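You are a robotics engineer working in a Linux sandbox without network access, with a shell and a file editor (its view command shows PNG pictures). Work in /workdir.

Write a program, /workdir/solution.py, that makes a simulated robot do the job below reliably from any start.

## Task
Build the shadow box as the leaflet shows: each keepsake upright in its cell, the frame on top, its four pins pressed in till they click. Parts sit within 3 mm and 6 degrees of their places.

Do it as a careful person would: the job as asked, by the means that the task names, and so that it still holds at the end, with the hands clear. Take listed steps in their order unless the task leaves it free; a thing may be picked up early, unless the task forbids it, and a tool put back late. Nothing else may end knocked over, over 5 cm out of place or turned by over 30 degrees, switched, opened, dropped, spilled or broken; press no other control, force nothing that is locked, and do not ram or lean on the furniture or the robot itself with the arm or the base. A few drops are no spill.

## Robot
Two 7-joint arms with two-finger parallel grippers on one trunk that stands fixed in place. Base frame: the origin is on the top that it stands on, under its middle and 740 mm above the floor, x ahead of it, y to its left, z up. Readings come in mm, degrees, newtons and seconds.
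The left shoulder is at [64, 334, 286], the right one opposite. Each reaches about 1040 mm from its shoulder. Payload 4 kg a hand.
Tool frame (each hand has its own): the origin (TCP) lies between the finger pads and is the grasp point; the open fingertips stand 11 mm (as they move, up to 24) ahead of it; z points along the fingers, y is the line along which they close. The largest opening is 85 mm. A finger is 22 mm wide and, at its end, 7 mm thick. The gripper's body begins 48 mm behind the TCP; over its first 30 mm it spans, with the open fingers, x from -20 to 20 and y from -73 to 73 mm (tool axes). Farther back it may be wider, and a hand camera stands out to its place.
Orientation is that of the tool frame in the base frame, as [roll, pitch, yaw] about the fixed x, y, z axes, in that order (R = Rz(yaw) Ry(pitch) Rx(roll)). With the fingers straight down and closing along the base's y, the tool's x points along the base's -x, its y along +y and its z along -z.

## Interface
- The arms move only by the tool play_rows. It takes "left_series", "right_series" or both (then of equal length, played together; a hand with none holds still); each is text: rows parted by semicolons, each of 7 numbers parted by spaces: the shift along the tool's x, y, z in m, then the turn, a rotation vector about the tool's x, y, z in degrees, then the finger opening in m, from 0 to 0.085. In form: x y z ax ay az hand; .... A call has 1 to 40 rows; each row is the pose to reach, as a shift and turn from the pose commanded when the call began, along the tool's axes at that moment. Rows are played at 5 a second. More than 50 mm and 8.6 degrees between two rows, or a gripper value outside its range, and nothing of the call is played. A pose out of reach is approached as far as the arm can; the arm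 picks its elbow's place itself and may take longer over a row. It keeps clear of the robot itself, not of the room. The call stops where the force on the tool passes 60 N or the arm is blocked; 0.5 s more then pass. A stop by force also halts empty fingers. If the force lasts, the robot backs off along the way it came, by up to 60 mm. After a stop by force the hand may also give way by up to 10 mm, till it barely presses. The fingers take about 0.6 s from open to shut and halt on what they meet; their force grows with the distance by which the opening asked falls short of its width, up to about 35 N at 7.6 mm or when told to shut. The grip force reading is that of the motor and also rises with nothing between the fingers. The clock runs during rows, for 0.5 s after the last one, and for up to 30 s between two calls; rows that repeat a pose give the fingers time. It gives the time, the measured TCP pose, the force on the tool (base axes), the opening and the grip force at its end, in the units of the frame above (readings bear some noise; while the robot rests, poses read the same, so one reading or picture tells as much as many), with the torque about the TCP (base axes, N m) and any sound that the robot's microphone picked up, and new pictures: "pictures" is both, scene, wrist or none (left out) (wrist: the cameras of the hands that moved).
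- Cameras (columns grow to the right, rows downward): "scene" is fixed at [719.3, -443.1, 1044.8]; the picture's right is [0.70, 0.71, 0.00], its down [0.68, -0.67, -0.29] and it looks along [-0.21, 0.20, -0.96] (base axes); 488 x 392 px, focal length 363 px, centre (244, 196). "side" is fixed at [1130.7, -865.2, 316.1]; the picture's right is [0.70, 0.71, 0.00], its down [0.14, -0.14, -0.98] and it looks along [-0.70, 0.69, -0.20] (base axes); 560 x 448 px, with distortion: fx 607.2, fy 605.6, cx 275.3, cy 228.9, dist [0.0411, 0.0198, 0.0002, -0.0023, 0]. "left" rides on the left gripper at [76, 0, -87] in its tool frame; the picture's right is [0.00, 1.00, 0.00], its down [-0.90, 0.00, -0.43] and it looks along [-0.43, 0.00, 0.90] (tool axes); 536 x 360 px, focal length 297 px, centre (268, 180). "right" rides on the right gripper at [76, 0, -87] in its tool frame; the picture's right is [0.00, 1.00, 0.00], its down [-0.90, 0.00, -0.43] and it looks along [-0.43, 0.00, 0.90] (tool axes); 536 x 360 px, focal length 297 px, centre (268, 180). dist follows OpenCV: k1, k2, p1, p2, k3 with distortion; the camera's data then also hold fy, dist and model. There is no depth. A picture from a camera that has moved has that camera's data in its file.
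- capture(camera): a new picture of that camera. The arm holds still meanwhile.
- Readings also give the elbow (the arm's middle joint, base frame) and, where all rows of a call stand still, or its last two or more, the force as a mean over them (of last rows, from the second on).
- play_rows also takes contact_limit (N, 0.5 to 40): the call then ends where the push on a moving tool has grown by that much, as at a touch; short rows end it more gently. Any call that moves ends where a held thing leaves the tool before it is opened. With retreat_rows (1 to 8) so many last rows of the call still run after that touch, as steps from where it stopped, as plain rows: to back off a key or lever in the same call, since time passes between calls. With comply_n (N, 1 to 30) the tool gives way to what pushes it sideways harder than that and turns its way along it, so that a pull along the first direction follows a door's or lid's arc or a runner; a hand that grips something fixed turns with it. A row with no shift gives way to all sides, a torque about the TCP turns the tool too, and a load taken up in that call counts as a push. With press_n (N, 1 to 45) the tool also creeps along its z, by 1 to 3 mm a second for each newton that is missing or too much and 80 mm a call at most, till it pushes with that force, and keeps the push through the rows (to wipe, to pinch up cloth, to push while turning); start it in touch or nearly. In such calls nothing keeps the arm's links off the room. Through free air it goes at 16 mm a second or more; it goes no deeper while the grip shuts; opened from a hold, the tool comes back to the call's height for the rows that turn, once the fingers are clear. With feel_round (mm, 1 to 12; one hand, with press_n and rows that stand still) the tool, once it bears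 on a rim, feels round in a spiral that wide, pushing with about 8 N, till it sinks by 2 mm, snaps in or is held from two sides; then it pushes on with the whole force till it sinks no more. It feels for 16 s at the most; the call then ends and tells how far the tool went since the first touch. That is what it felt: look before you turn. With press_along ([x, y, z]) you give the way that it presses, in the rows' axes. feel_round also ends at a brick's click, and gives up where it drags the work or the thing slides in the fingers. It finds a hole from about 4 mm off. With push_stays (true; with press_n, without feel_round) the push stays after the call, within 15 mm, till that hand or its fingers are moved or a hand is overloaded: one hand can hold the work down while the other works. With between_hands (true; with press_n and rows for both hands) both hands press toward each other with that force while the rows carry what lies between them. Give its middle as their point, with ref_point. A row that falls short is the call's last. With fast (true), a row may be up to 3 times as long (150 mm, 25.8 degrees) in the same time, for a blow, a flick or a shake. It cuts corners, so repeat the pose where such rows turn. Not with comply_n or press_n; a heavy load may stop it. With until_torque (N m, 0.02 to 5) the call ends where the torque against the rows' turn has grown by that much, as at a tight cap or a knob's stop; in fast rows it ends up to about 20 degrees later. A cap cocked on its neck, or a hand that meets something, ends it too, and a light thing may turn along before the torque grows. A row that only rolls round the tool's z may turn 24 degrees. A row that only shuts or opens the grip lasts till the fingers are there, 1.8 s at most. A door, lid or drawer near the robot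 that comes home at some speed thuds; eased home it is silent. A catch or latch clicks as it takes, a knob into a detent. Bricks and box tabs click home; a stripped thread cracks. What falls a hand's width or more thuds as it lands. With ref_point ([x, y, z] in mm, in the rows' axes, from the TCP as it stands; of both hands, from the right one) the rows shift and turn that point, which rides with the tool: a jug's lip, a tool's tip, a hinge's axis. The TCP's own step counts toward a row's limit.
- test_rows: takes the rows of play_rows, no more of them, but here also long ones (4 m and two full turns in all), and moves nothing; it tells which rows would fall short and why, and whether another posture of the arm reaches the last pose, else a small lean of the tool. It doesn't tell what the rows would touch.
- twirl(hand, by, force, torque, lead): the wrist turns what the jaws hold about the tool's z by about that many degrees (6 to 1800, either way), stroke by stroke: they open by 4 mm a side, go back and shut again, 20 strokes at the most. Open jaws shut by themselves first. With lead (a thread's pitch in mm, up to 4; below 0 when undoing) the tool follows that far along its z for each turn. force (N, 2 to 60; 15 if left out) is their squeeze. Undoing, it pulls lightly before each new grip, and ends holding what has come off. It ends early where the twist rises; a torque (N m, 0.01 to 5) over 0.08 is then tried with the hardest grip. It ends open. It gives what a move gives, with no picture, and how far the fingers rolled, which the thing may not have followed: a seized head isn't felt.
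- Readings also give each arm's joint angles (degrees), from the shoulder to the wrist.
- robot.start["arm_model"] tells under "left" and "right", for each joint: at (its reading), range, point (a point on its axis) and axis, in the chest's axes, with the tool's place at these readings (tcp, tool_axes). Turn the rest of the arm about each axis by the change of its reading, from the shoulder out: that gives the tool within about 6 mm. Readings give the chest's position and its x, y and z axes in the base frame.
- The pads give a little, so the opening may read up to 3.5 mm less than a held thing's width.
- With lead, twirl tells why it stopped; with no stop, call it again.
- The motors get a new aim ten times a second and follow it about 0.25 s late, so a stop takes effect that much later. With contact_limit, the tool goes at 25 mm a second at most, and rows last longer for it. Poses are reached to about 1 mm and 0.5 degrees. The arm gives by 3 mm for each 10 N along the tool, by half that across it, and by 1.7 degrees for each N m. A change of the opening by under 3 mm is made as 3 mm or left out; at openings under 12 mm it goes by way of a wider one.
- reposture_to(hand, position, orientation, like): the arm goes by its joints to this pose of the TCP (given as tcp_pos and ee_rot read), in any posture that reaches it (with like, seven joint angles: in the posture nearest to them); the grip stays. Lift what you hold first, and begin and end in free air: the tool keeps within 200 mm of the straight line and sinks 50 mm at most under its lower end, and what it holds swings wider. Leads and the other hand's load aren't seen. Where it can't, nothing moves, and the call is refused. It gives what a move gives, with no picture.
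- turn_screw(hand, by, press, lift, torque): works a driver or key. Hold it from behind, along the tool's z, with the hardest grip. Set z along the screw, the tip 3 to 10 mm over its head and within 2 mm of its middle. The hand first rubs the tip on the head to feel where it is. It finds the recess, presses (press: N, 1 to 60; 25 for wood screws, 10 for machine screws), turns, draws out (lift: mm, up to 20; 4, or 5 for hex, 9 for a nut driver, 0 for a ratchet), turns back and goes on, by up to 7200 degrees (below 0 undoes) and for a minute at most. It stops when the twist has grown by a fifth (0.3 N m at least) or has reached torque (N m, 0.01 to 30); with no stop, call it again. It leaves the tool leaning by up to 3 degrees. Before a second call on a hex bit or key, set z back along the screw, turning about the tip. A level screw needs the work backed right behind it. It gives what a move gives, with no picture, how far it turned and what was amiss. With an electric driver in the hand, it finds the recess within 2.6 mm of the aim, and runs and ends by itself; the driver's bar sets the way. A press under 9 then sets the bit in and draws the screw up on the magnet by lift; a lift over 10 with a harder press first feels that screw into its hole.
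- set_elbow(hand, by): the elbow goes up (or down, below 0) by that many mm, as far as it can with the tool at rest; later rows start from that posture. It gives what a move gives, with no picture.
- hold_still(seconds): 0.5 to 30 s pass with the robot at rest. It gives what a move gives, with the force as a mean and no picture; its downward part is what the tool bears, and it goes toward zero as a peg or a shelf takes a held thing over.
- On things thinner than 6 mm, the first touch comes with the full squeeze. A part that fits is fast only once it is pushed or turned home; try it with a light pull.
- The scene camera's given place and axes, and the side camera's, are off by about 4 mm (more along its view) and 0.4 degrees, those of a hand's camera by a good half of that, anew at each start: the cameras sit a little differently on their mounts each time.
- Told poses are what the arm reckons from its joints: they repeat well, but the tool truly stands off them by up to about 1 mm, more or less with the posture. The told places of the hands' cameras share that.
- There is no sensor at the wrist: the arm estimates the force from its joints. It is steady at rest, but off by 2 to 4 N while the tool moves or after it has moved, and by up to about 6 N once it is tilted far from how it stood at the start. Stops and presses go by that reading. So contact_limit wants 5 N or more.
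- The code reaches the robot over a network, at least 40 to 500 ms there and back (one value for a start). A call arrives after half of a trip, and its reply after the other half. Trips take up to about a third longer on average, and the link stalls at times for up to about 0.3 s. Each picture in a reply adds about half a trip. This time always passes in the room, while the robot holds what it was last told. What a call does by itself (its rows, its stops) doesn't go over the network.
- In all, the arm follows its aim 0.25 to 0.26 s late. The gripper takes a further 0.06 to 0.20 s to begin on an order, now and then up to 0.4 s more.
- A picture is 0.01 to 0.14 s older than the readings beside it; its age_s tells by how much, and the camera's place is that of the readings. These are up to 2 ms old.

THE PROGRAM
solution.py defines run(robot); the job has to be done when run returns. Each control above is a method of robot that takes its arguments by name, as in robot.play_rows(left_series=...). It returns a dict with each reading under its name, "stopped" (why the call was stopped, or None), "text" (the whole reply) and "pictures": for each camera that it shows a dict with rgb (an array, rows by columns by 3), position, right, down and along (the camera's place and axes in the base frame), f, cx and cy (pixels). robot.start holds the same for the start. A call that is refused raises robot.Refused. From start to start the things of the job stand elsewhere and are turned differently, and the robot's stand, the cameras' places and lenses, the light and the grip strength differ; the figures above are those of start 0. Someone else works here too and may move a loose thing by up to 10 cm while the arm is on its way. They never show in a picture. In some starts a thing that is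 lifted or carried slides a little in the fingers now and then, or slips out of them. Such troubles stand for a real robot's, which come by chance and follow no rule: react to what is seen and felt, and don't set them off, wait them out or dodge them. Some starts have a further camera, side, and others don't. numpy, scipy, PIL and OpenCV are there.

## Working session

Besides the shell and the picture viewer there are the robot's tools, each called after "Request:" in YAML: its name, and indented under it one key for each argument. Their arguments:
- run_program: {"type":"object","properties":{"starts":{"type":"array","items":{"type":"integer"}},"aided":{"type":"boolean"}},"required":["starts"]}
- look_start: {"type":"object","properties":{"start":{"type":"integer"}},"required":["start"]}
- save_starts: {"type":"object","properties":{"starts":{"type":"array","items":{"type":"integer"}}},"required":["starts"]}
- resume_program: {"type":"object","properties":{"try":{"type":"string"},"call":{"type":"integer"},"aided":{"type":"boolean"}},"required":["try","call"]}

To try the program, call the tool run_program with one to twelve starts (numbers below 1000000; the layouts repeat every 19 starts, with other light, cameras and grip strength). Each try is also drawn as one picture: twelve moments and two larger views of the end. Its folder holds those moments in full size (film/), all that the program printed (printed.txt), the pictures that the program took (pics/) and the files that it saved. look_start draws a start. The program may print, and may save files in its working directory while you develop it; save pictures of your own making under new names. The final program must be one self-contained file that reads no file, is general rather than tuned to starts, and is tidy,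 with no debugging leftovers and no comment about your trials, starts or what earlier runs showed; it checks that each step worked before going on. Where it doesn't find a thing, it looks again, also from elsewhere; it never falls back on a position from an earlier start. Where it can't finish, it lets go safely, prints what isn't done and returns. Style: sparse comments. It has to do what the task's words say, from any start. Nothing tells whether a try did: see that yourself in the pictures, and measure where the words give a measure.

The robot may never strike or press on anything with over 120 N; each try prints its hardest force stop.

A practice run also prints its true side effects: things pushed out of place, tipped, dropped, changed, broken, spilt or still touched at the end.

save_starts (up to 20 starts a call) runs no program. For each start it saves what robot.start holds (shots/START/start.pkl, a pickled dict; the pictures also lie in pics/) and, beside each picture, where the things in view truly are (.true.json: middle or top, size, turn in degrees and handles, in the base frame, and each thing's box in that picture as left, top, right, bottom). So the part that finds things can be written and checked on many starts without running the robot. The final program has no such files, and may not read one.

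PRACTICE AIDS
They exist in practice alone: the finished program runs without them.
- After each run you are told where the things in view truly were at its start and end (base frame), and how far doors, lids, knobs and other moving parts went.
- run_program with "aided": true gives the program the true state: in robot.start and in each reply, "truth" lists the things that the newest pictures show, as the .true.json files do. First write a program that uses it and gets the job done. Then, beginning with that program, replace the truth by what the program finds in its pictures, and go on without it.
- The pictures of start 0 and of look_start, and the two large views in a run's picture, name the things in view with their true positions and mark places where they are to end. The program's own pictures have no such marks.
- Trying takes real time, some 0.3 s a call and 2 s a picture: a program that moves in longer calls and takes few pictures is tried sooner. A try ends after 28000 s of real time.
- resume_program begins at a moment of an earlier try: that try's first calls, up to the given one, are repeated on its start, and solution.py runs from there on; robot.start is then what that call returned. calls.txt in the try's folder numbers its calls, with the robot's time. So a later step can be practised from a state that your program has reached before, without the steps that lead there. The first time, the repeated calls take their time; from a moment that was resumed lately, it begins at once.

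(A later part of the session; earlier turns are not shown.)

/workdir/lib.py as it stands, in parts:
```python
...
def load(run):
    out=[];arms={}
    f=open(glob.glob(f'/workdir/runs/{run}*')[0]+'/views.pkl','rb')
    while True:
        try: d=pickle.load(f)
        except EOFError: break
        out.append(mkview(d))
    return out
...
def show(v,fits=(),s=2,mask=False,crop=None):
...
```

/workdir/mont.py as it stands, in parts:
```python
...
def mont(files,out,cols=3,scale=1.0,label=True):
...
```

```bash
cd /workdir && cat src/e_job.py dev.py exp.py build.py lib.py t1.py tt.py mont.py
```

```text
# ---------------------------------------------------------------- the job

PARKED = {"left": shift(330, 300, 380) @ pointing(180), "right": shift(230, -680, 350) @ pointing(110)}
READY = {"left": shift(330, -80, 330) @ pointing(120), "right": shift(330, -180, 330) @ pointing(180, 20)}
CARRY = 110.


def easiest(arm, poses):
    return min(poses, key=arm.chain.strain)


class Job:
    def __init__(self, robot):
        self.robot = robot
        self.left, self.right = Arm(robot, "left"), Arm(robot, "right")
        self.working = self.right
        self.case = None

    def begin(self):
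        self.left.move(at_height(self.left.aim, 380))
        self.left.reposture(PARKED["left"])
        self.right.reposture(READY["right"])
        self.find_case()
        self.calibrate(self.right)

    def use(self, arm):
        """Only one arm is over the bench at a time."""
        if arm is not self.working:
            self.working.travel(READY[self.working.side], CARRY + 40)
            self.working.travel(PARKED[self.working.side], 0)
            self.working = arm
            arm.travel(READY[arm.side], 0)

    def survey(self):
        self.use(self.right)
        views = []
        for x in (330, 560, 750):
            self.right.travel(shift(x, -180, 330) @ pointing(180, 20), CARRY, 85)
            views.append(keep('survey', self.right.look()))
        self.views = views
        return views

    def find_case(self):
        views = self.survey()
        fits = [Fit(CASE, views, guess, [9, 9, 1, .05, .05, 4])
                for guess in search(CASE, views, BENCH, RIM, 3., range(-45, 135, 2), 5)]
        best = max(fits, key=lambda f: f.count)
        log('case', info(best.pose), best.share)
        if best.share < 0.4:
            raise Trouble("the case is not to be seen")
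        self.case = levelled(best.pose, RIM)

    def calibrate(self, arm):
        views, ahead = [], 180 + arm.chain.bearing(self.case @ DOWN)
        for yaw, lean, distance in ((0, 10, 240), (80, 0, 220), (-80, 0, 220), (20, -15, 200)):
            arm.travel(arm.camera_on(self.case[:3, 3], distance, pointing(ahead + yaw, lean), 140), CARRY)
            views.append(keep('cal', arm.look()))
        self.case = levelled(calibrate(arm, CASE, views, self.case), RIM)
        log('calibrated', info(self.case), between(np.eye(4), arm.correction))

    def see_case(self, view):
        fit = Fit(CASE, [view], self.case, [3, 3, 0.7, .05, .05, 2])
        log('  case moved', between(self.case, fit.pose), fit.share, fit.count)
        if fit.share > 0.6 and fit.count > 25:
            self.case = fit.pose
            return True
        return False

    # ---- dividers

    def find_divider(self, length):
        arm = self.right
        for yaw in (270, 90):
            arm.travel(arm.camera_on(self.rack, 220, pointing(yaw, -3), 150), CARRY, 85)
            view = keep('rack', arm.look())
            x, y = self.rack[:2]
            found = standing_dividers(view, (x - 110, x + 110, y - 110, y + 110))
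            log('dividers', [(n, info(T)) for n, T in found])
            for n, T in found:
                if n == length:
                    return T
        raise Trouble("a divider is not to be seen")

    def fit_divider(self, length, slot):
        arm, part = self.right, Divider(length)
        standing = self.find_divider(length)
        grasp = shift(5, 0, -11) @ pointing(180, 20) @ shift(z=-24)
        goal = easiest(arm, [standing @ turn(z=a) @ grasp for a in (0, 180)])
        arm.travel(raised(goal, 22), CARRY, 18)
        arm.move(goal, stride=5, contact_limit=10); st(arm, 'at')
        arm.grip(0); st(arm, 'gripped')
        held = inv(grasp)
        arm.move(raised(arm.aim, 30), stride=6)
        slot = min((slot @ turn(z=a) for a in (0, 180)), key=lambda S: arm.chain.strain(self.case @ S @ grasp))
        for attempt in range(4):
            arm.travel(self.case @ slot @ shift(-5, 7, 32) @ inv(held), 0 if attempt else CARRY)
            view = keep('hover', arm.look())
            fit = Fit(part, [view], view.tool @ held, [3, .7, .1, .1, .05, .4], (6, 3, 2, 2))
            log('  in hand', between(view.tool @ held, fit.pose), fit.share)
            held = inv(view.tool) @ fit.pose
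            view.hide(apply(fit.pose, part.body))
            self.see_case(view)
            if self.lower_divider(length, self.case @ slot, held, (-1) ** attempt):
                break
            arm.move(raised(arm.aim, 12), stride=3)
        else:
            raise Trouble("divider")
        keep('down', arm.look())
        arm.grip(16)
        arm.move(raised(arm.aim, 40), stride=10)

    def lower_divider(self, length, slot, held, side):
        """Rolled, one bottom edge finds both grooves and draws the loose case into line."""
        arm = self.right

        def tool(across, height, roll):
            return slot @ shift(0, side * across, height) @ turn(-side * roll) @ shift(0, -side * 1.5, 26) @ inv(held)

        def through(*stops):
            way = []
            for stop in stops:
                way += arm.line(tool(*stop), way[-1] if way else None, stride=0.8, swing=1.5)
            arm.play(way)
            D = inv(slot) @ arm.at @ held
            log('  ', stops[-1], 'far', apply(D, (length / 2, side * 1.5, -26)) - [length / 2, 0, 0], 'near', apply(D, (-length / 2, side * 1.5, -26)) + [length / 2, 0, 0], 'F', arm.force, 'M', arm.moment)

        arm.move(tool(-0.3, 2, 14))
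        through((0.3, -1.5, 14), (3, -2.2, 14))
        through((3, -2.6, 7), (2.6, -3.6, 0))
        if arm.at[2, 3] - arm.aim[2, 3] > 1.8:
            return False
        through((1.9, -6, 0))
        arm.move(tool(1.9, -31.5, 0), stride=2, contact_limit=8); st(arm, 'down')
        return (arm.at @ held)[2, 3] < RIM - 2.5

    def dividers(self):
        self.rack = np.array([765, -280, 20.])
        for y in (GROOVE_Y, -GROOVE_Y):
            self.fit_divider(LONG, shift(0, y))
        for x in (GROOVE_X, -GROOVE_X):
            self.fit_divider(SHORT, shift(x) @ turn(z=90))


# ---- dev
import pickle
np.set_printoptions(precision=2, suppress=True, linewidth=200)
LOG = []
def info(T): return np.round([*T[:3, 3], yaw_of(T), tilt_of(T)], 2)
def keep(name, view):
    LOG.append(dict(name=name, rgb=view.rgb.astype(np.uint8), told=view.told, f=view.f, side=view.arm and view.arm.side,
        mount=view.arm and view.arm.mount, corr=view.arm and view.arm.correction, width=view.arm.width, gain=view.arm.gain))
    pickle.dump(LOG[-1], open('views.pkl', 'ab'))
    return view
def st(a, n=''):
    r = a.reply
    print(n, 't', r['time'], 'at', a.at[:3, 3], 'err', between(a.aim, a.at), 'F', a.force, 'w', a.width, r['stopped'], [l for l in r['text'].split('\n') if 'reach' in l or 'sound' in l or 'hear' in l])
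_read = Arm.read
def _traced(self, reply):
    _read(self, reply)
    self.ncall = getattr(self, 'ncall', 0) + 1
    extra = [l for l in reply['text'].split('\n') if l.split(':')[0].replace('left_', '').replace('right_', '') not in
             ('time', 'tcp_pos', 'ee_rot', 'force', 'moment', 'grip_width', 'grip_force', 'joint angles', 'elbow', 'chest position', 'chest axes', 'stops so far') and 'joints allow' not in l]
    open('trace.txt', 'a').write(f"{reply['time']} {self.side} at {self.at[:3,3]} rot {reply[self.side+'_ee_rot']} q {self.q} F {self.force} w {self.width} {extra}\n")
Arm.read = _traced
def log(*a): open('log.txt', 'a').write(' '.join(f'{x:.2f}' if isinstance(x, (float, np.floating)) else str(x) for x in a) + '\n')
def st(a, n=''):
    r = a.reply
    log('  ', n, 't', r['time'], 'at', a.at[:3, 3], 'err', between(a.aim, a.at), 'F', a.force, 'w', a.width, (r['stopped'] or '')[:70], [l[:90] for l in r['text'].split('\n') if 'reach' in l or 'sound' in l or 'hear' in l] or '')
class Counting:
    """dev: counts calls so that checkpoints can be resumed"""
    def __init__(self, robot, n=0): self.r, self.n = robot, n
    def __getattr__(self, k):
        v = getattr(self.r, k)
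        if k in ('start', 'Refused'): return v
        def f(**kw):
            self.n += 1
            return v(**kw)
        return f
def checkpoint(job, name):
    robot = job.robot
    job.robot = job.left.robot = job.right.robot = None
    d = dict(job.__dict__); d['left'], d['right'] = dict(job.left.__dict__), dict(job.right.__dict__); d['working'] = job.working.side
    d.pop('views', None)
    for s in ('left', 'right'): d[s].pop('reply'); d[s].pop('chain')
    pickle.dump((robot.n, d), open(f'cp_{name}.pkl', 'wb')); log('CHECKPOINT', name, 'call', robot.n)
    job.robot = job.left.robot = job.right.robot = robot
def restore(robot, run, name):
    import glob
    n, d = pickle.load(open(glob.glob(f'/workdir/runs/{run}_*/cp_{name}.pkl')[0], 'rb'))
    job = Job.__new__(Job); job.__dict__.update(d); job.robot = Counting(robot, n)
    for s in ('left', 'right'):
        a = Arm.__new__(Arm); a.__dict__.update(d[s]); a.robot = job.robot; a.chain = Chain(robot.start, s); a.reply = robot.start; setattr(job, s, a)
    job.working = getattr(job, d['working'])
    return job
def run(robot):
    job = restore(robot, '018', 'div'); R, L = job.right, job.left
    job.use(R)
    for z in (28, 25, 22, 18, 14, 10):
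        R.travel(job.case @ shift(0, 0, z - RIM + 23.6) @ pointing(90), 0 if z < 28 else 100, 20)
        w = []
        for o in (28, 31, 34, 37, 40, 43, 46):
            R.grip(o); w.append((o, R.width, R.reply['right_grip_force']))
            if R.width < o - 2.5: break
        log(z, w); R.grip(20)
    R.move(raised(R.aim, 60))
import sys,glob
parts=sorted(glob.glob('/workdir/src/*.py'))+sys.argv[1:]
open('/workdir/solution.py','w').write(''.join(open(p).read() for p in parts))
import glob,pickle,types
for _p in sorted(glob.glob('/workdir/src/*.py'))+['/workdir/dev.py']: exec(compile(open(_p).read(),_p,'exec'))
from mont import mont
def load(run):
    out=[];arms={}
    f=open(glob.glob(f'/workdir/runs/{run}*')[0]+'/views.pkl','rb')
    while True:
        try: d=pickle.load(f)
        except EOFError: break
        out.append(mkview(d))
    return out
def mkview(d):
    T=d['told']; h,w=d['rgb'].shape[:2]
    a=d['side'] and types.SimpleNamespace(side=d['side'],mount=d['mount'],correction=d['corr'],width=d['width'],gain=d.get('gain',np.ones(3,np.float32)),load=[])
    v=View(dict(rgb=d['rgb'],f=d['f'],cx=w/2,cy=h/2,position=T[:3,3],right=T[:3,0],down=T[:3,1],along=T[:3,2]),a); v.name=d['name']; v.d=d
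    return v
def show(v,fits=(),s=2,mask=False,crop=None):
    im=cv2.resize(v.rgb.clip(0,255).astype(np.uint8)[...,::-1].copy(),None,fx=s,fy=s,interpolation=cv2.INTER_CUBIC).copy()
    if mask:
        m=cv2.resize(v.free,None,fx=s,fy=s,interpolation=0); cv2.drawContours(im,cv2.findContours(m,cv2.RETR_LIST,1)[0],-1,(255,0,255),1)
    for f in fits:
        for m in f.marks:
            if m.view is v and len(m.points):
                e=m.errors(f.pose)[0]
                for p,ee,ss in zip(v.project(apply(f.pose,m.points)),e,m.strength):
                    cv2.circle(im,tuple(int(x) for x in (p+.5)*s),1,(0,255,0) if abs(ee)<.8 and ss>.5 else (0,0,255),-1)
    if crop: im=im[int(crop[1]*s):int(crop[3]*s),int(crop[0]*s):int(crop[2]*s)].copy()
    cv2.putText(im,str(getattr(v,'name','')),(3,12),0,0.4,(0,255,255),1)
    return im
from lib import *
S=pickle.load(open('tiles.pkl','rb'))
def mk(rgb,P,f):
    a=types.SimpleNamespace(mount=np.eye(4),correction=np.eye(4),width=85,gain=np.ones(3,np.float32))
    v=View(dict(rgb=rgb,f=f,cx=268,cy=180,position=P[:3,3],right=P[:3,0],down=P[:3,1],along=P[:3,2]),a); v.free[:]=1; return v
for t in TILES:
    print(t.name)
    for rgb,P,f,T in S[t.name]:
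        v=mk(rgb,P,f)
        print('   %.2f %.2f'%(t.likeness([v],T),t.likeness([v],T@turn(z=180))),[np.median(v.colours(apply(T,p))[0],0).astype(int).tolist() for _,p in t.probes], np.median(v.colours(apply(T,[[x,y,0] for x in (-24,24) for y in range(-20,21,4)]))[0],0).astype(int))
for run,c in (('012',flat(504.7,-209.5,36,99.7)),('013',flat(508.1,-191.7,36,0)),('018',flat(506.5,-210,36,99.4))):
    for v in load(run):
        if v.name=='cal':
            col,seen=v.colours(apply(c,edges_of(rectangle(189,165),0,4,1,12)[:,:3])); print(run,v.arm.side,np.median(col[seen],0))
import json,glob,pickle,sys
for i in range(19):
    seen={}
    for f in glob.glob(f'shots/{i}/pics/*.true.json'):
        for t in json.load(open(f))['things']:
            seen[(t['name'],tuple(t['centre']))]=t
    s=pickle.load(open(f'shots/{i}/start.pkl','rb'))
    print('==',i,'L',s['left_tcp_pos'],s['left_ee_rot'][2],'R',s['right_tcp_pos'],s['right_ee_rot'][2],'chest',s['chest position'],list(s['pictures']))
    o=[]
    for k in sorted(seen):
        t=seen[k]
        o.append(f"{t['name'].replace(' tile','').replace(' divider','').replace('corner ','').replace('keepsake ','').replace('glazed ','')}({t['centre'][0]:.0f},{t['centre'][1]:.0f},{t['centre'][2]:.0f}|{t['yaw']:.0f}"+(f"|t{t['tilt']}" if t['tilt'] else '')+')')
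    print(' '.join(o))
import sys,cv2,numpy as np
def mont(files,out,cols=3,scale=1.0,label=True):
    ims=[cv2.imread(f) if isinstance(f,str) else f for f in files]
    ims=[cv2.resize(i,None,fx=scale,fy=scale,interpolation=cv2.INTER_CUBIC if scale>1 else cv2.INTER_AREA) for i in ims]
    h=max(i.shape[0] for i in ims); w=max(i.shape[1] for i in ims)
    rows=(len(ims)+cols-1)//cols
    o=np.zeros((rows*h,cols*w,3),np.uint8)
    for k,i in enumerate(ims):
        if label and isinstance(files[k],str): cv2.putText(i,files[k].split('/')[-1][:-4],(3,12),0,0.4,(0,255,255),1)
        o[k//cols*h:k//cols*h+i.shape[0],k%cols*w:k%cols*w+i.shape[1]]=i
    cv2.imwrite(out,o)
if __name__=='__main__':
    mont(sys.argv[4:],sys.argv[1],int(sys.argv[2]),float(sys.argv[3]))
```

```bash
cd /workdir && python3 tt.py; ls runs; ls runs/018_start11 | head -20
```

```text
== 0 L [375.6, -22.6, 256.4] 180.0 R [423.7, -434.8, 299.8] -180.0 chest [0.1, 0.0, 286.0] ['scene', 'right', 'left', 'side']
boat(150,-320,17|105|t15) bottle(196,47,10|-98) compass(163,-128,17|-1) pin(142,-74,15|168|t90) frame(737,-95,20|-7) heart(333,-282,18|2) house(242,-296,18|-141) case(508,-192,18|0) lighthouse(239,-167,19|-72) long(746,-340,17|0) long(746,-307,17|0) photo(333,-205,17|-3) short(746,-274,17|0|t180) short(746,-241,17|0|t180) spool(130,-228,20|-99) star(349,-108,17|-5)
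== 1 L [376.4, -10.9, 247.1] 180.0 R [407.6, -360.4, 304.5] 179.9 chest [0.1, -0.1, 285.9] ['scene', 'right', 'left', 'side']
boat(161,-321,15|-164|t13) bottle(298,-128,18|-2) compass(231,-104,17|-93) pin(172,-79,15|-133|t90) frame(782,-101,20|-100) heart(383,-282,18|2) house(298,-282,18|1) case(560,-181,18|91) lighthouse(298,-205,19|-3) long(778,-347,17|-3) long(779,-314,17|-3) photo(409,-200,17|167) short(781,-281,17|-3|t180) short(782,-248,17|-3|t180) spool(153,-220,16|-91|t11) star(399,-105,17|-150)
== 2 L [543.3, -1.4, 280.2] 180.0 R [368.0, -460.4, 326.7] -180.0 chest [-0.0, -0.0, 285.8] ['scene', 'right', 'left', 'side']
boat(163,-282,18|3) bottle(181,17,10|-6) compass(116,-83,15|39|t12) pin(112,-220,6|-160|t90) frame(749,-118,20|2) heart(329,-305,18|-169) house(247,-320,18|38|t14) case(515,-172,18|-82) lighthouse(248,-205,19|-3) long(756,-295,17|2) long(758,-328,17|2) photo(333,-205,17|-3) short(754,-229,17|2|t180) short(755,-262,17|2|t180) spool(163,-205,20|0) star(333,-128,17|0)
== 3 L [372.4, -52.7, 255.8] -180.0 R [385.1, -383.3, 308.3] -179.9 chest [-0.0, -0.1, 285.9] ['scene', 'right', 'left', 'side']
boat(163,-282,18|3) bottle(152,10,10|28) compass(113,-130,15|41|t11) pin(193,-129,14|-35|t90) frame(749,-95,20|-1) heart(335,-316,18|1) house(248,-282,18|1) case(497,-237,18|-7) lighthouse(248,-205,19|-3) long(747,-343,17|0) long(747,-310,17|0) photo(333,-205,17|-3) short(747,-277,17|0|t180) short(747,-244,17|0|t180) spool(163,-205,20|0) star(333,-128,17|0)
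== 4 L [543.0, -27.5, 296.1] 180.0 R [486.8, -536.8, 307.9] -180.0 chest [0.2, -0.2, 285.8] ['scene', 'right', 'left', 'side']
boat(177,-282,18|97) bottle(195,38,10|129) compass(147,-110,17|-112) pin(217,-76,15|33|t90) frame(740,-108,20|-1) heart(342,-300,18|28) house(248,-282,18|1) case(494,-288,18|0) lighthouse(248,-205,19|-3) long(736,-318,17|-1) long(736,-285,17|-1) photo(333,-205,17|-3) short(737,-252,17|-1|t180) short(737,-219,17|-1|t180) spool(163,-205,20|0) star(503,-97,9|-178)
== 5 L [373.5, -45.6, 348.9] -180.0 R [440.5, -418.9, 275.8] 180.0 chest [0.2, 0.1, 285.8] ['scene', 'right', 'left', 'side']
boat(165,-299,18|103) bottle(248,-128,18|-2) compass(138,-103,17|-22) pin(182,-238,15|-174|t90) frame(747,-118,20|1) heart(333,-282,18|2) house(248,-282,18|1) case(496,-219,18|-1) lighthouse(248,-205,19|-3) long(750,-295,17|1) long(751,-328,17|1) photo(333,-205,17|-3) short(749,-229,17|1|t180) short(750,-262,17|1|t180) spool(117,-198,19|38|t12) star(333,-128,17|0)
== 6 L [542.8, 16.0, 312.8] 179.9 R [536.0, -482.3, 285.5] 180.0 chest [0.0, 0.0, 286.0] ['scene', 'right', 'left', 'side']
boat(191,-311,18|-146) bottle(297,30,10|70) compass(274,-107,17|112) pin(223,-52,27|-90) frame(785,-121,20|0) heart(383,-282,18|2) house(298,-282,18|1) case(555,-192,18|0) lighthouse(298,-205,19|-3) long(785,-331,17|0) long(785,-298,17|0) photo(409,-203,17|-97) short(785,-265,17|0|t180) short(785,-232,17|0|t180) spool(193,-168,20|180) star(414,-114,17|106)
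== 7 L [542.5, 31.1, 295.1] 180.0 R [500.2, -410.9, 295.5] -179.9 chest [-0.0, 0.0, 285.9] ['scene', 'right', 'left', 'side']
boat(165,-293,16|51|t12) bottle(190,20,10|-96) compass(286,-117,17|-38) pin(154,-88,7|88|t90) frame(795,-107,20|-1) heart(376,-319,17|-148|t14) house(298,-282,18|1) case(548,-195,18|-1) lighthouse(298,-205,19|-3) long(792,-317,17|-1) long(793,-284,17|-1) photo(383,-205,17|-3) short(793,-251,17|-1|t180) short(794,-218,17|-1|t180) spool(213,-205,20|0) star(383,-128,17|0)
== 8 L [542.7, -27.6, 320.9] 180.0 R [459.1, -596.4, 284.3] 179.9 chest [-0.1, 0.1, 285.8] ['scene', 'right', 'left', 'side']
boat(156,-320,17|-69|t14) bottle(248,-128,18|-2) compass(127,-122,17|-111) pin(195,-157,15|-56|t90) frame(733,-120,20|1) heart(340,-316,18|-57) house(248,-282,18|1) case(502,-207,18|0) lighthouse(248,-205,19|-3) long(737,-330,17|1) long(737,-297,17|1) photo(333,-205,17|-3) short(735,-231,17|1|t180) short(736,-264,17|1|t180) spool(137,-237,20|154) star(333,-128,17|0)
== 9 L [542.5, -26.9, 351.8] 179.9 R [431.2, -585.6, 348.1] 180.0 chest [0.1, 0.1, 285.8] ['scene', 'right', 'left', 'side']
boat(163,-282,18|3) bottle(248,-128,18|-2) compass(109,-102,14|163|t10) pin(186,-108,15|176|t90) frame(748,-110,20|2) heart(333,-282,18|2) house(238,-310,18|-111) case(495,-182,18|0) lighthouse(248,-205,19|-3) long(754,-286,17|2) long(755,-319,17|2) photo(333,-205,17|-3) short(752,-221,17|2|t180) short(753,-254,17|2|t180) spool(137,-215,20|173) star(333,-128,17|0)
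== 10 L [543.2, -17.8, 300.6] 180.0 R [447.9, -409.7, 258.7] 180.0 chest [-0.3, 0.0, 285.9] ['scene', 'right', 'left', 'side']
boat(170,-310,17|-41|t13) bottle(166,-25,16|-22|t14) compass(177,-126,17|118) pin(225,-191,15|56|t90) frame(796,-129,20|0) heart(383,-258,18|116) house(292,-307,18|106) case(558,-199,18|2) lighthouse(298,-205,19|-3) long(796,-339,17|0) long(796,-306,17|0) photo(405,-173,17|176) short(796,-273,17|0|t180) short(796,-240,17|0|t180) spool(283,-128,20|-137) star(408,-109,17|2)
== 11 L [543.4, -7.8, 314.4] -180.0 R [414.7, -470.0, 263.1] 180.0 chest [0.1, -0.1, 285.9] ['scene', 'right', 'left', 'side']
boat(163,-282,18|3) bottle(248,-128,18|-2) compass(112,-105,15|57|t11) pin(183,-107,15|-110|t90) frame(748,-129,20|-2) heart(333,-282,18|2) house(248,-282,18|1) case(505,-208,18|100) lighthouse(248,-205,19|-3) long(739,-339,17|-2) long(741,-306,17|-2) photo(333,-205,17|-3) short(742,-273,17|-2|t180) short(744,-240,17|-2|t180) spool(163,-205,20|0) star(333,-128,17|0)
== 12 L [539.9, -60.3, 313.5] -180.0 R [426.9, -459.4, 345.6] 180.0 chest [0.0, -0.2, 285.6] ['scene', 'right', 'left', 'side']
boat(163,-282,18|3) bottle(236,45,10|83) compass(163,-128,17|-1) pin(136,52,7|-110|t90) frame(752,-101,20|-14) heart(345,-307,18|80) house(248,-282,18|1) case(505,-192,18|0) lighthouse(248,-205,19|-3) long(746,-339,17|0) long(746,-306,17|0) photo(351,-174,17|128) short(746,-273,17|0|t180) short(746,-240,17|0|t180) spool(163,-205,20|0) star(439,-56,9|-87)
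== 13 L [544.0, 18.0, 346.6] -179.9 R [393.5, -488.4, 318.1] -180.0 chest [0.0, -0.2, 285.7] ['scene', 'right', 'left', 'side']
boat(155,-295,18|30) bottle(209,47,10|-91) compass(105,-78,14|24|t9) pin(168,-84,15|-102|t90) frame(741,-121,20|3) heart(333,-282,18|2) house(248,-282,18|1) case(497,-186,18|-4) lighthouse(248,-205,19|-3) long(750,-298,17|3) long(752,-331,17|3) photo(333,-205,17|-3) short(747,-232,17|3|t180) short(749,-265,17|3|t180) spool(163,-205,20|0) star(333,-128,17|0)
== 14 L [374.5, 31.2, 277.1] -180.0 R [444.9, -558.2, 348.7] 179.9 chest [0.1, 0.1, 285.8] ['scene', 'right', 'left', 'side']
boat(163,-282,18|3) bottle(170,28,10|102) compass(227,-131,17|-49) pin(173,-52,27|-90) frame(745,-91,20|7) heart(333,-282,18|2) house(248,-282,18|1) case(518,-219,18|90) lighthouse(248,-205,19|-3) long(748,-326,17|0) long(748,-293,17|0) photo(333,-205,17|-3) short(748,-260,17|0|t180) short(748,-227,17|0|t180) spool(118,-198,19|-154|t13) star(333,-128,17|0)
== 15 L [376.7, 2.4, 265.3] 179.9 R [449.8, -466.5, 326.7] -180.0 chest [0.0, 0.0, 285.7] ['scene', 'right', 'left', 'side']
boat(163,-282,18|3) bottle(226,29,10|173) compass(163,-128,17|-1) pin(221,-74,14|-121|t90) frame(749,-105,20|-4) heart(355,-320,17|-25|t14) house(248,-282,18|1) case(505,-192,18|0) lighthouse(248,-205,19|-3) long(735,-314,17|-4) long(737,-281,17|-4) photo(328,-169,17|-53) short(740,-248,17|-4|t180) short(742,-215,17|-4|t180) spool(163,-205,20|0) star(441,-56,9|-45)
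== 16 L [376.2, -4.4, 249.7] -180.0 R [456.4, -529.6, 270.3] -180.0 chest [0.1, 0.1, 285.7] ['scene', 'right', 'left', 'side']
boat(192,-304,18|-64) bottle(310,5,10|-103) compass(266,-115,17|-31) pin(168,-72,9|176|t101) frame(793,-108,20|0) heart(383,-282,18|2) house(310,-307,18|93) case(563,-182,18|-2) lighthouse(298,-205,19|-3) long(792,-318,17|0) long(792,-285,17|0) photo(407,-205,17|-176) short(792,-252,17|0|t180) short(792,-219,17|0|t180) spool(213,-205,20|0) star(402,-76,19|19|t5)
== 17 L [543.6, -2.9, 331.6] 180.0 R [461.8, -594.3, 276.6] 180.0 chest [0.0, -0.1, 285.9] ['scene', 'right', 'left', 'side']
boat(179,-303,18|-32) bottle(252,-119,18|-1) compass(167,-120,17|0) pin(197,-68,14|-136|t90) frame(742,-107,20|-22) heart(363,-261,18|90) house(254,-273,18|2) case(505,-192,18|0) lighthouse(253,-196,19|-2) long(746,-339,17|0) long(746,-306,17|0) photo(338,-195,17|-2) short(746,-273,17|0|t180) short(746,-240,17|0|t180) spool(108,-211,17|157|t9) star(337,-118,17|1)
== 18 L [541.9, -38.0, 294.4] -180.0 R [426.9, -448.2, 261.9] 179.9 chest [-0.0, -0.1, 285.7] ['scene', 'right', 'left', 'side']
boat(178,-317,18|176) bottle(296,-98,18|8) compass(156,-105,17|-71) pin(211,-79,15|-180|t90) frame(740,-136,20|2) heart(333,-282,18|2) house(248,-282,18|1) case(502,-246,18|102) lighthouse(259,-202,19|-108) long(747,-313,17|2) long(748,-346,17|2) photo(337,-168,17|-87) short(744,-247,17|2|t180) short(745,-280,17|2|t180) spool(173,-215,20|112) star(475,-59,9|137)
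002_start0
003_start1
004_start0
005_start1
006_start0
007_start0
008_start0
009_start0
010_start0
011_start16
012_start11
013_start0
014_start11
015_start11
016_start11
017_start11
018_start11
019_start11
020_start11
calls.txt
cp_div.pkl
film
film.png
log.txt
pics
printed.txt
solution.py
trace.txt
views.pkl
```

View /workdir/start0/pics/000_scene.png

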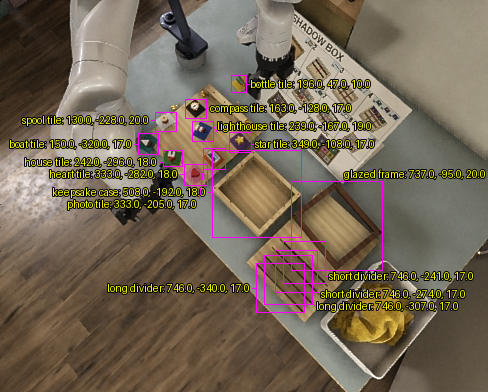

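```bash
cd /workdir && cat > t2.py <<'E'
from lib import *
V=load('018'); print([(i,v.name,v.arm.side) for i,v in enumerate(V)])
ims=[show(v,s=1.5) for v in V if v.name=='survey']
mont(ims,'v/a.png',2,1)
E
python3 t2.py; ls runs/*/views.pkl runs/*/log.pkl
```

```text
[(0, 'cal', 'right'), (1, 'cal', 'right'), (2, 'cal', 'right'), (3, 'cal', 'right'), (4, 'cal', 'left'), (5, 'cal', 'left'), (6, 'cal', 'left'), (7, 'cal', 'left'), (8, 'lighthouse', 'left'), (9, 'lighthouse', 'left'), (10, 'lighthouse', 'left'), (11, 'star', 'left'), (12, 'star', 'left'), (13, 'star', 'left'), (14, 'boat', 'left'), (15, 'boat', 'left'), (16, 'boat', 'left'), (17, 'compass', 'left'), (18, 'compass', 'left'), (19, 'compass', 'left'), (20, 'heart', 'left'), (21, 'heart', 'left'), (22, 'heart', 'left'), (23, 'bottle', 'left'), (24, 'bottle', 'left'), (25, 'bottle', 'left'), (26, 'house', 'left'), (27, 'house', 'left'), (28, 'house', 'left'), (29, 'photo', 'left'), (30, 'photo', 'left'), (31, 'photo', 'left'), (32, 'spool', 'left'), (33, 'spool', 'left'), (34, 'spool', 'left')]
runs/004_start0/log.pkl
runs/005_start1/log.pkl
runs/007_start0/views.pkl
runs/008_start0/views.pkl
runs/011_start16/views.pkl
runs/012_start11/views.pkl
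runs/013_start0/views.pkl
runs/014_start11/views.pkl
runs/015_start11/views.pkl
runs/016_start11/views.pkl
runs/018_start11/views.pklTraceback (most recent call last):
  File "/workdir/t2.py", line 4, in <module>
    mont(ims,'v/a.png',2,1)
    ~~~~^^^^^^^^^^^^^^^^^^^
  File "/workdir/mont.py", line 5, in mont
    h=max(i.shape[0] for i in ims); w=max(i.shape[1] for i in ims)
ValueError: max() iterable argument is empty
```

View /workdir/v/a.png

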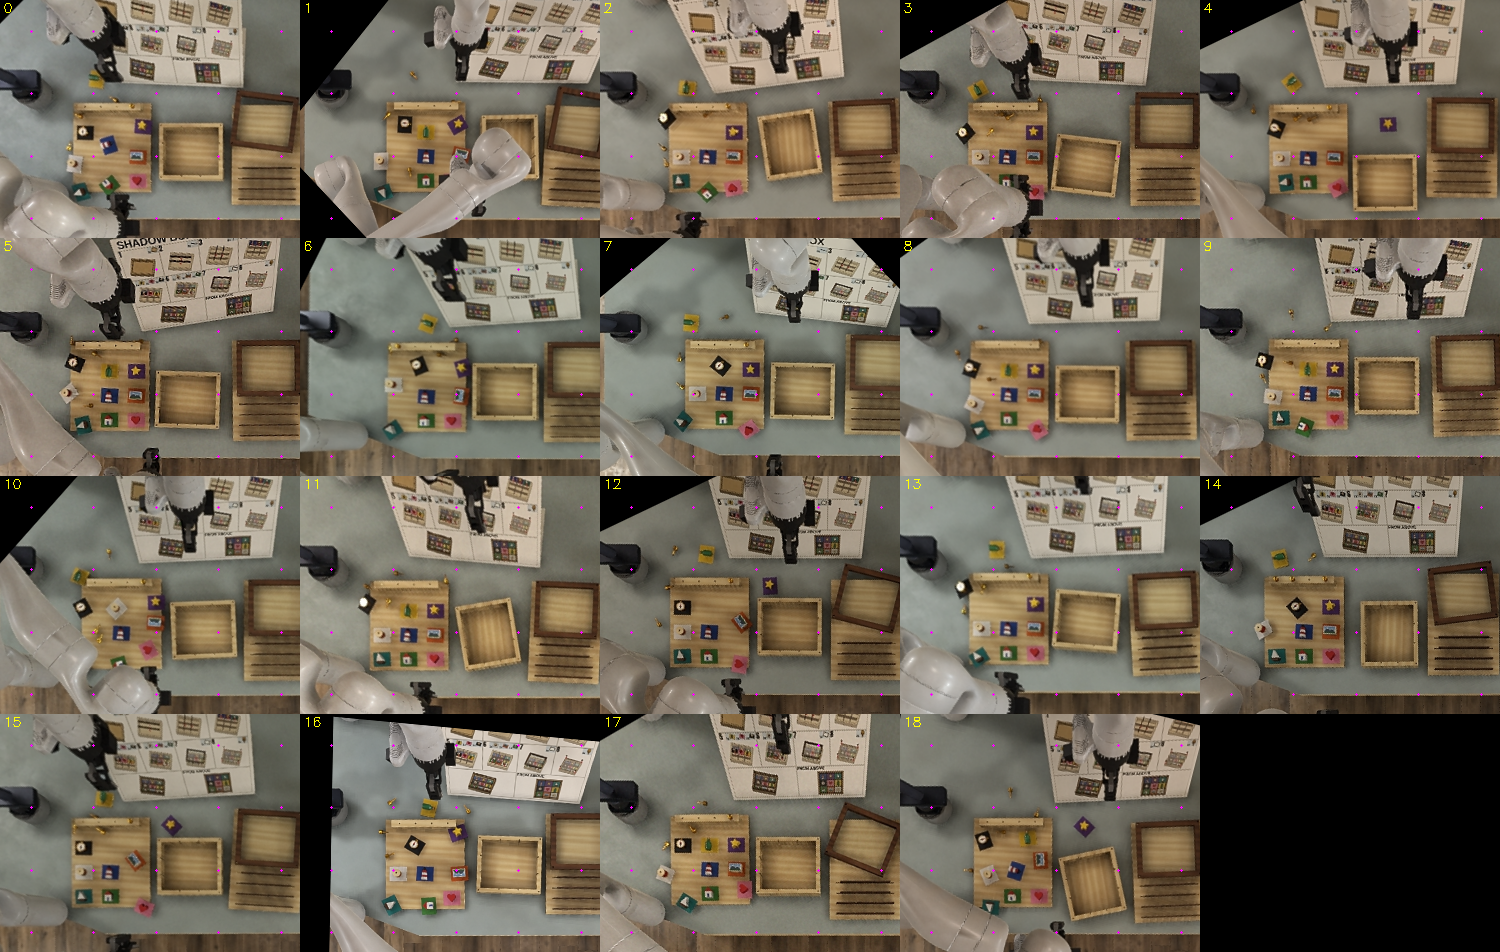

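```bash
cd /workdir && cat > t2.py <<'E'
from lib import *
for r in ('007','008','011','012','013','016'):
    V=load(r); print(r,[(v.name) for i,v in enumerate(V)][:12])
ims=[show(v,s=1.4,mask=True) for r in ('011','013') for v in load(r) if v.name=='survey']
mont(ims,'v/a.png',2,1)
E
python3 t2.py
```

```text
007 ['survey', 'survey', 'cal', 'cal', 'cal', 'cal', 'cal', 'open', 'open', 'open', 'open', 'open']
008 ['cal', 'cal', 'cal', 'cal', 'finger', 'finger', 'div', 'hover', 'over', 'down', 'div', 'hover']Traceback (most recent call last):
  File "/workdir/t2.py", line 3, in <module>
    V=load(r); print(r,[(v.name) for i,v in enumerate(V)][:12])
  File "/workdir/lib.py", line 10, in load
    out.append(mkview(d))
               ~~~~~~^^^
  File "/workdir/lib.py", line 15, in mkview
    v=View(dict(rgb=d['rgb'],f=d['f'],cx=w/2,cy=h/2,position=T[:3,3],right=T[:3,0],down=T[:3,1],along=T[:3,2]),a); v.name=d['name']; v.d=d
  File "/workdir/src/c_vision.py", line 32, in __init__
    self.tool = self.told @ inv(arm.mount)
                                ^^^^^^^^^
AttributeError: 'NoneType' object has no attribute 'mount'
```

View /workdir/v/a.png

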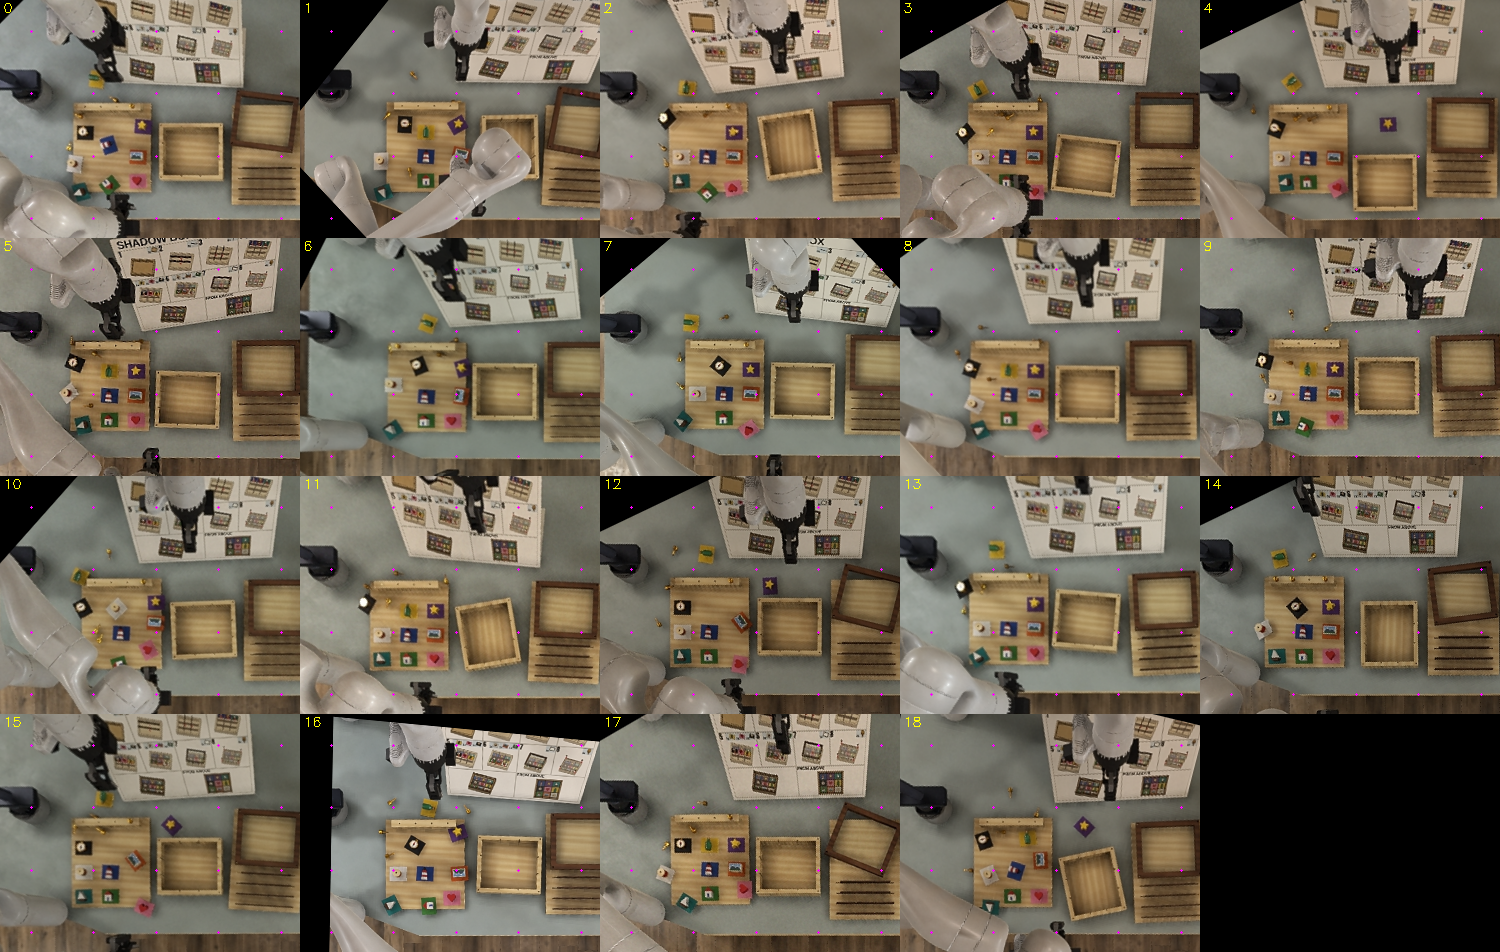

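```bash
cd /workdir && sed -i 's/        out.append(mkview(d))/        if d["side"]: out.append(mkview(d))/' lib.py && rm -f v/a.png && cat > t2.py <<'E'
from lib import *
for r in ('011','012','013','016'):
    V=load(r); print(r,[(v.name) for i,v in enumerate(V)][:9])
ims=[show(v,s=1.3,mask=True) for r in ('011','013') for v in load(r) if v.name=='survey']
mont(ims,'v/a.png',2,1)
E
python3 t2.py
```

```text
011 ['survey', 'survey', 'rack', 'frame', 'tiles', 'tiles', 'tiles', 'tiles']
012 ['survey', 'survey', 'survey', 'cal', 'cal', 'cal', 'cal', 'rack', 'hover']
013 ['survey', 'survey', 'survey', 'cal', 'cal', 'cal', 'cal', 'rack', 'inhand']
016 ['survey', 'survey', 'survey', 'cal', 'cal', 'cal', 'cal', 'rack', 'hover']
```

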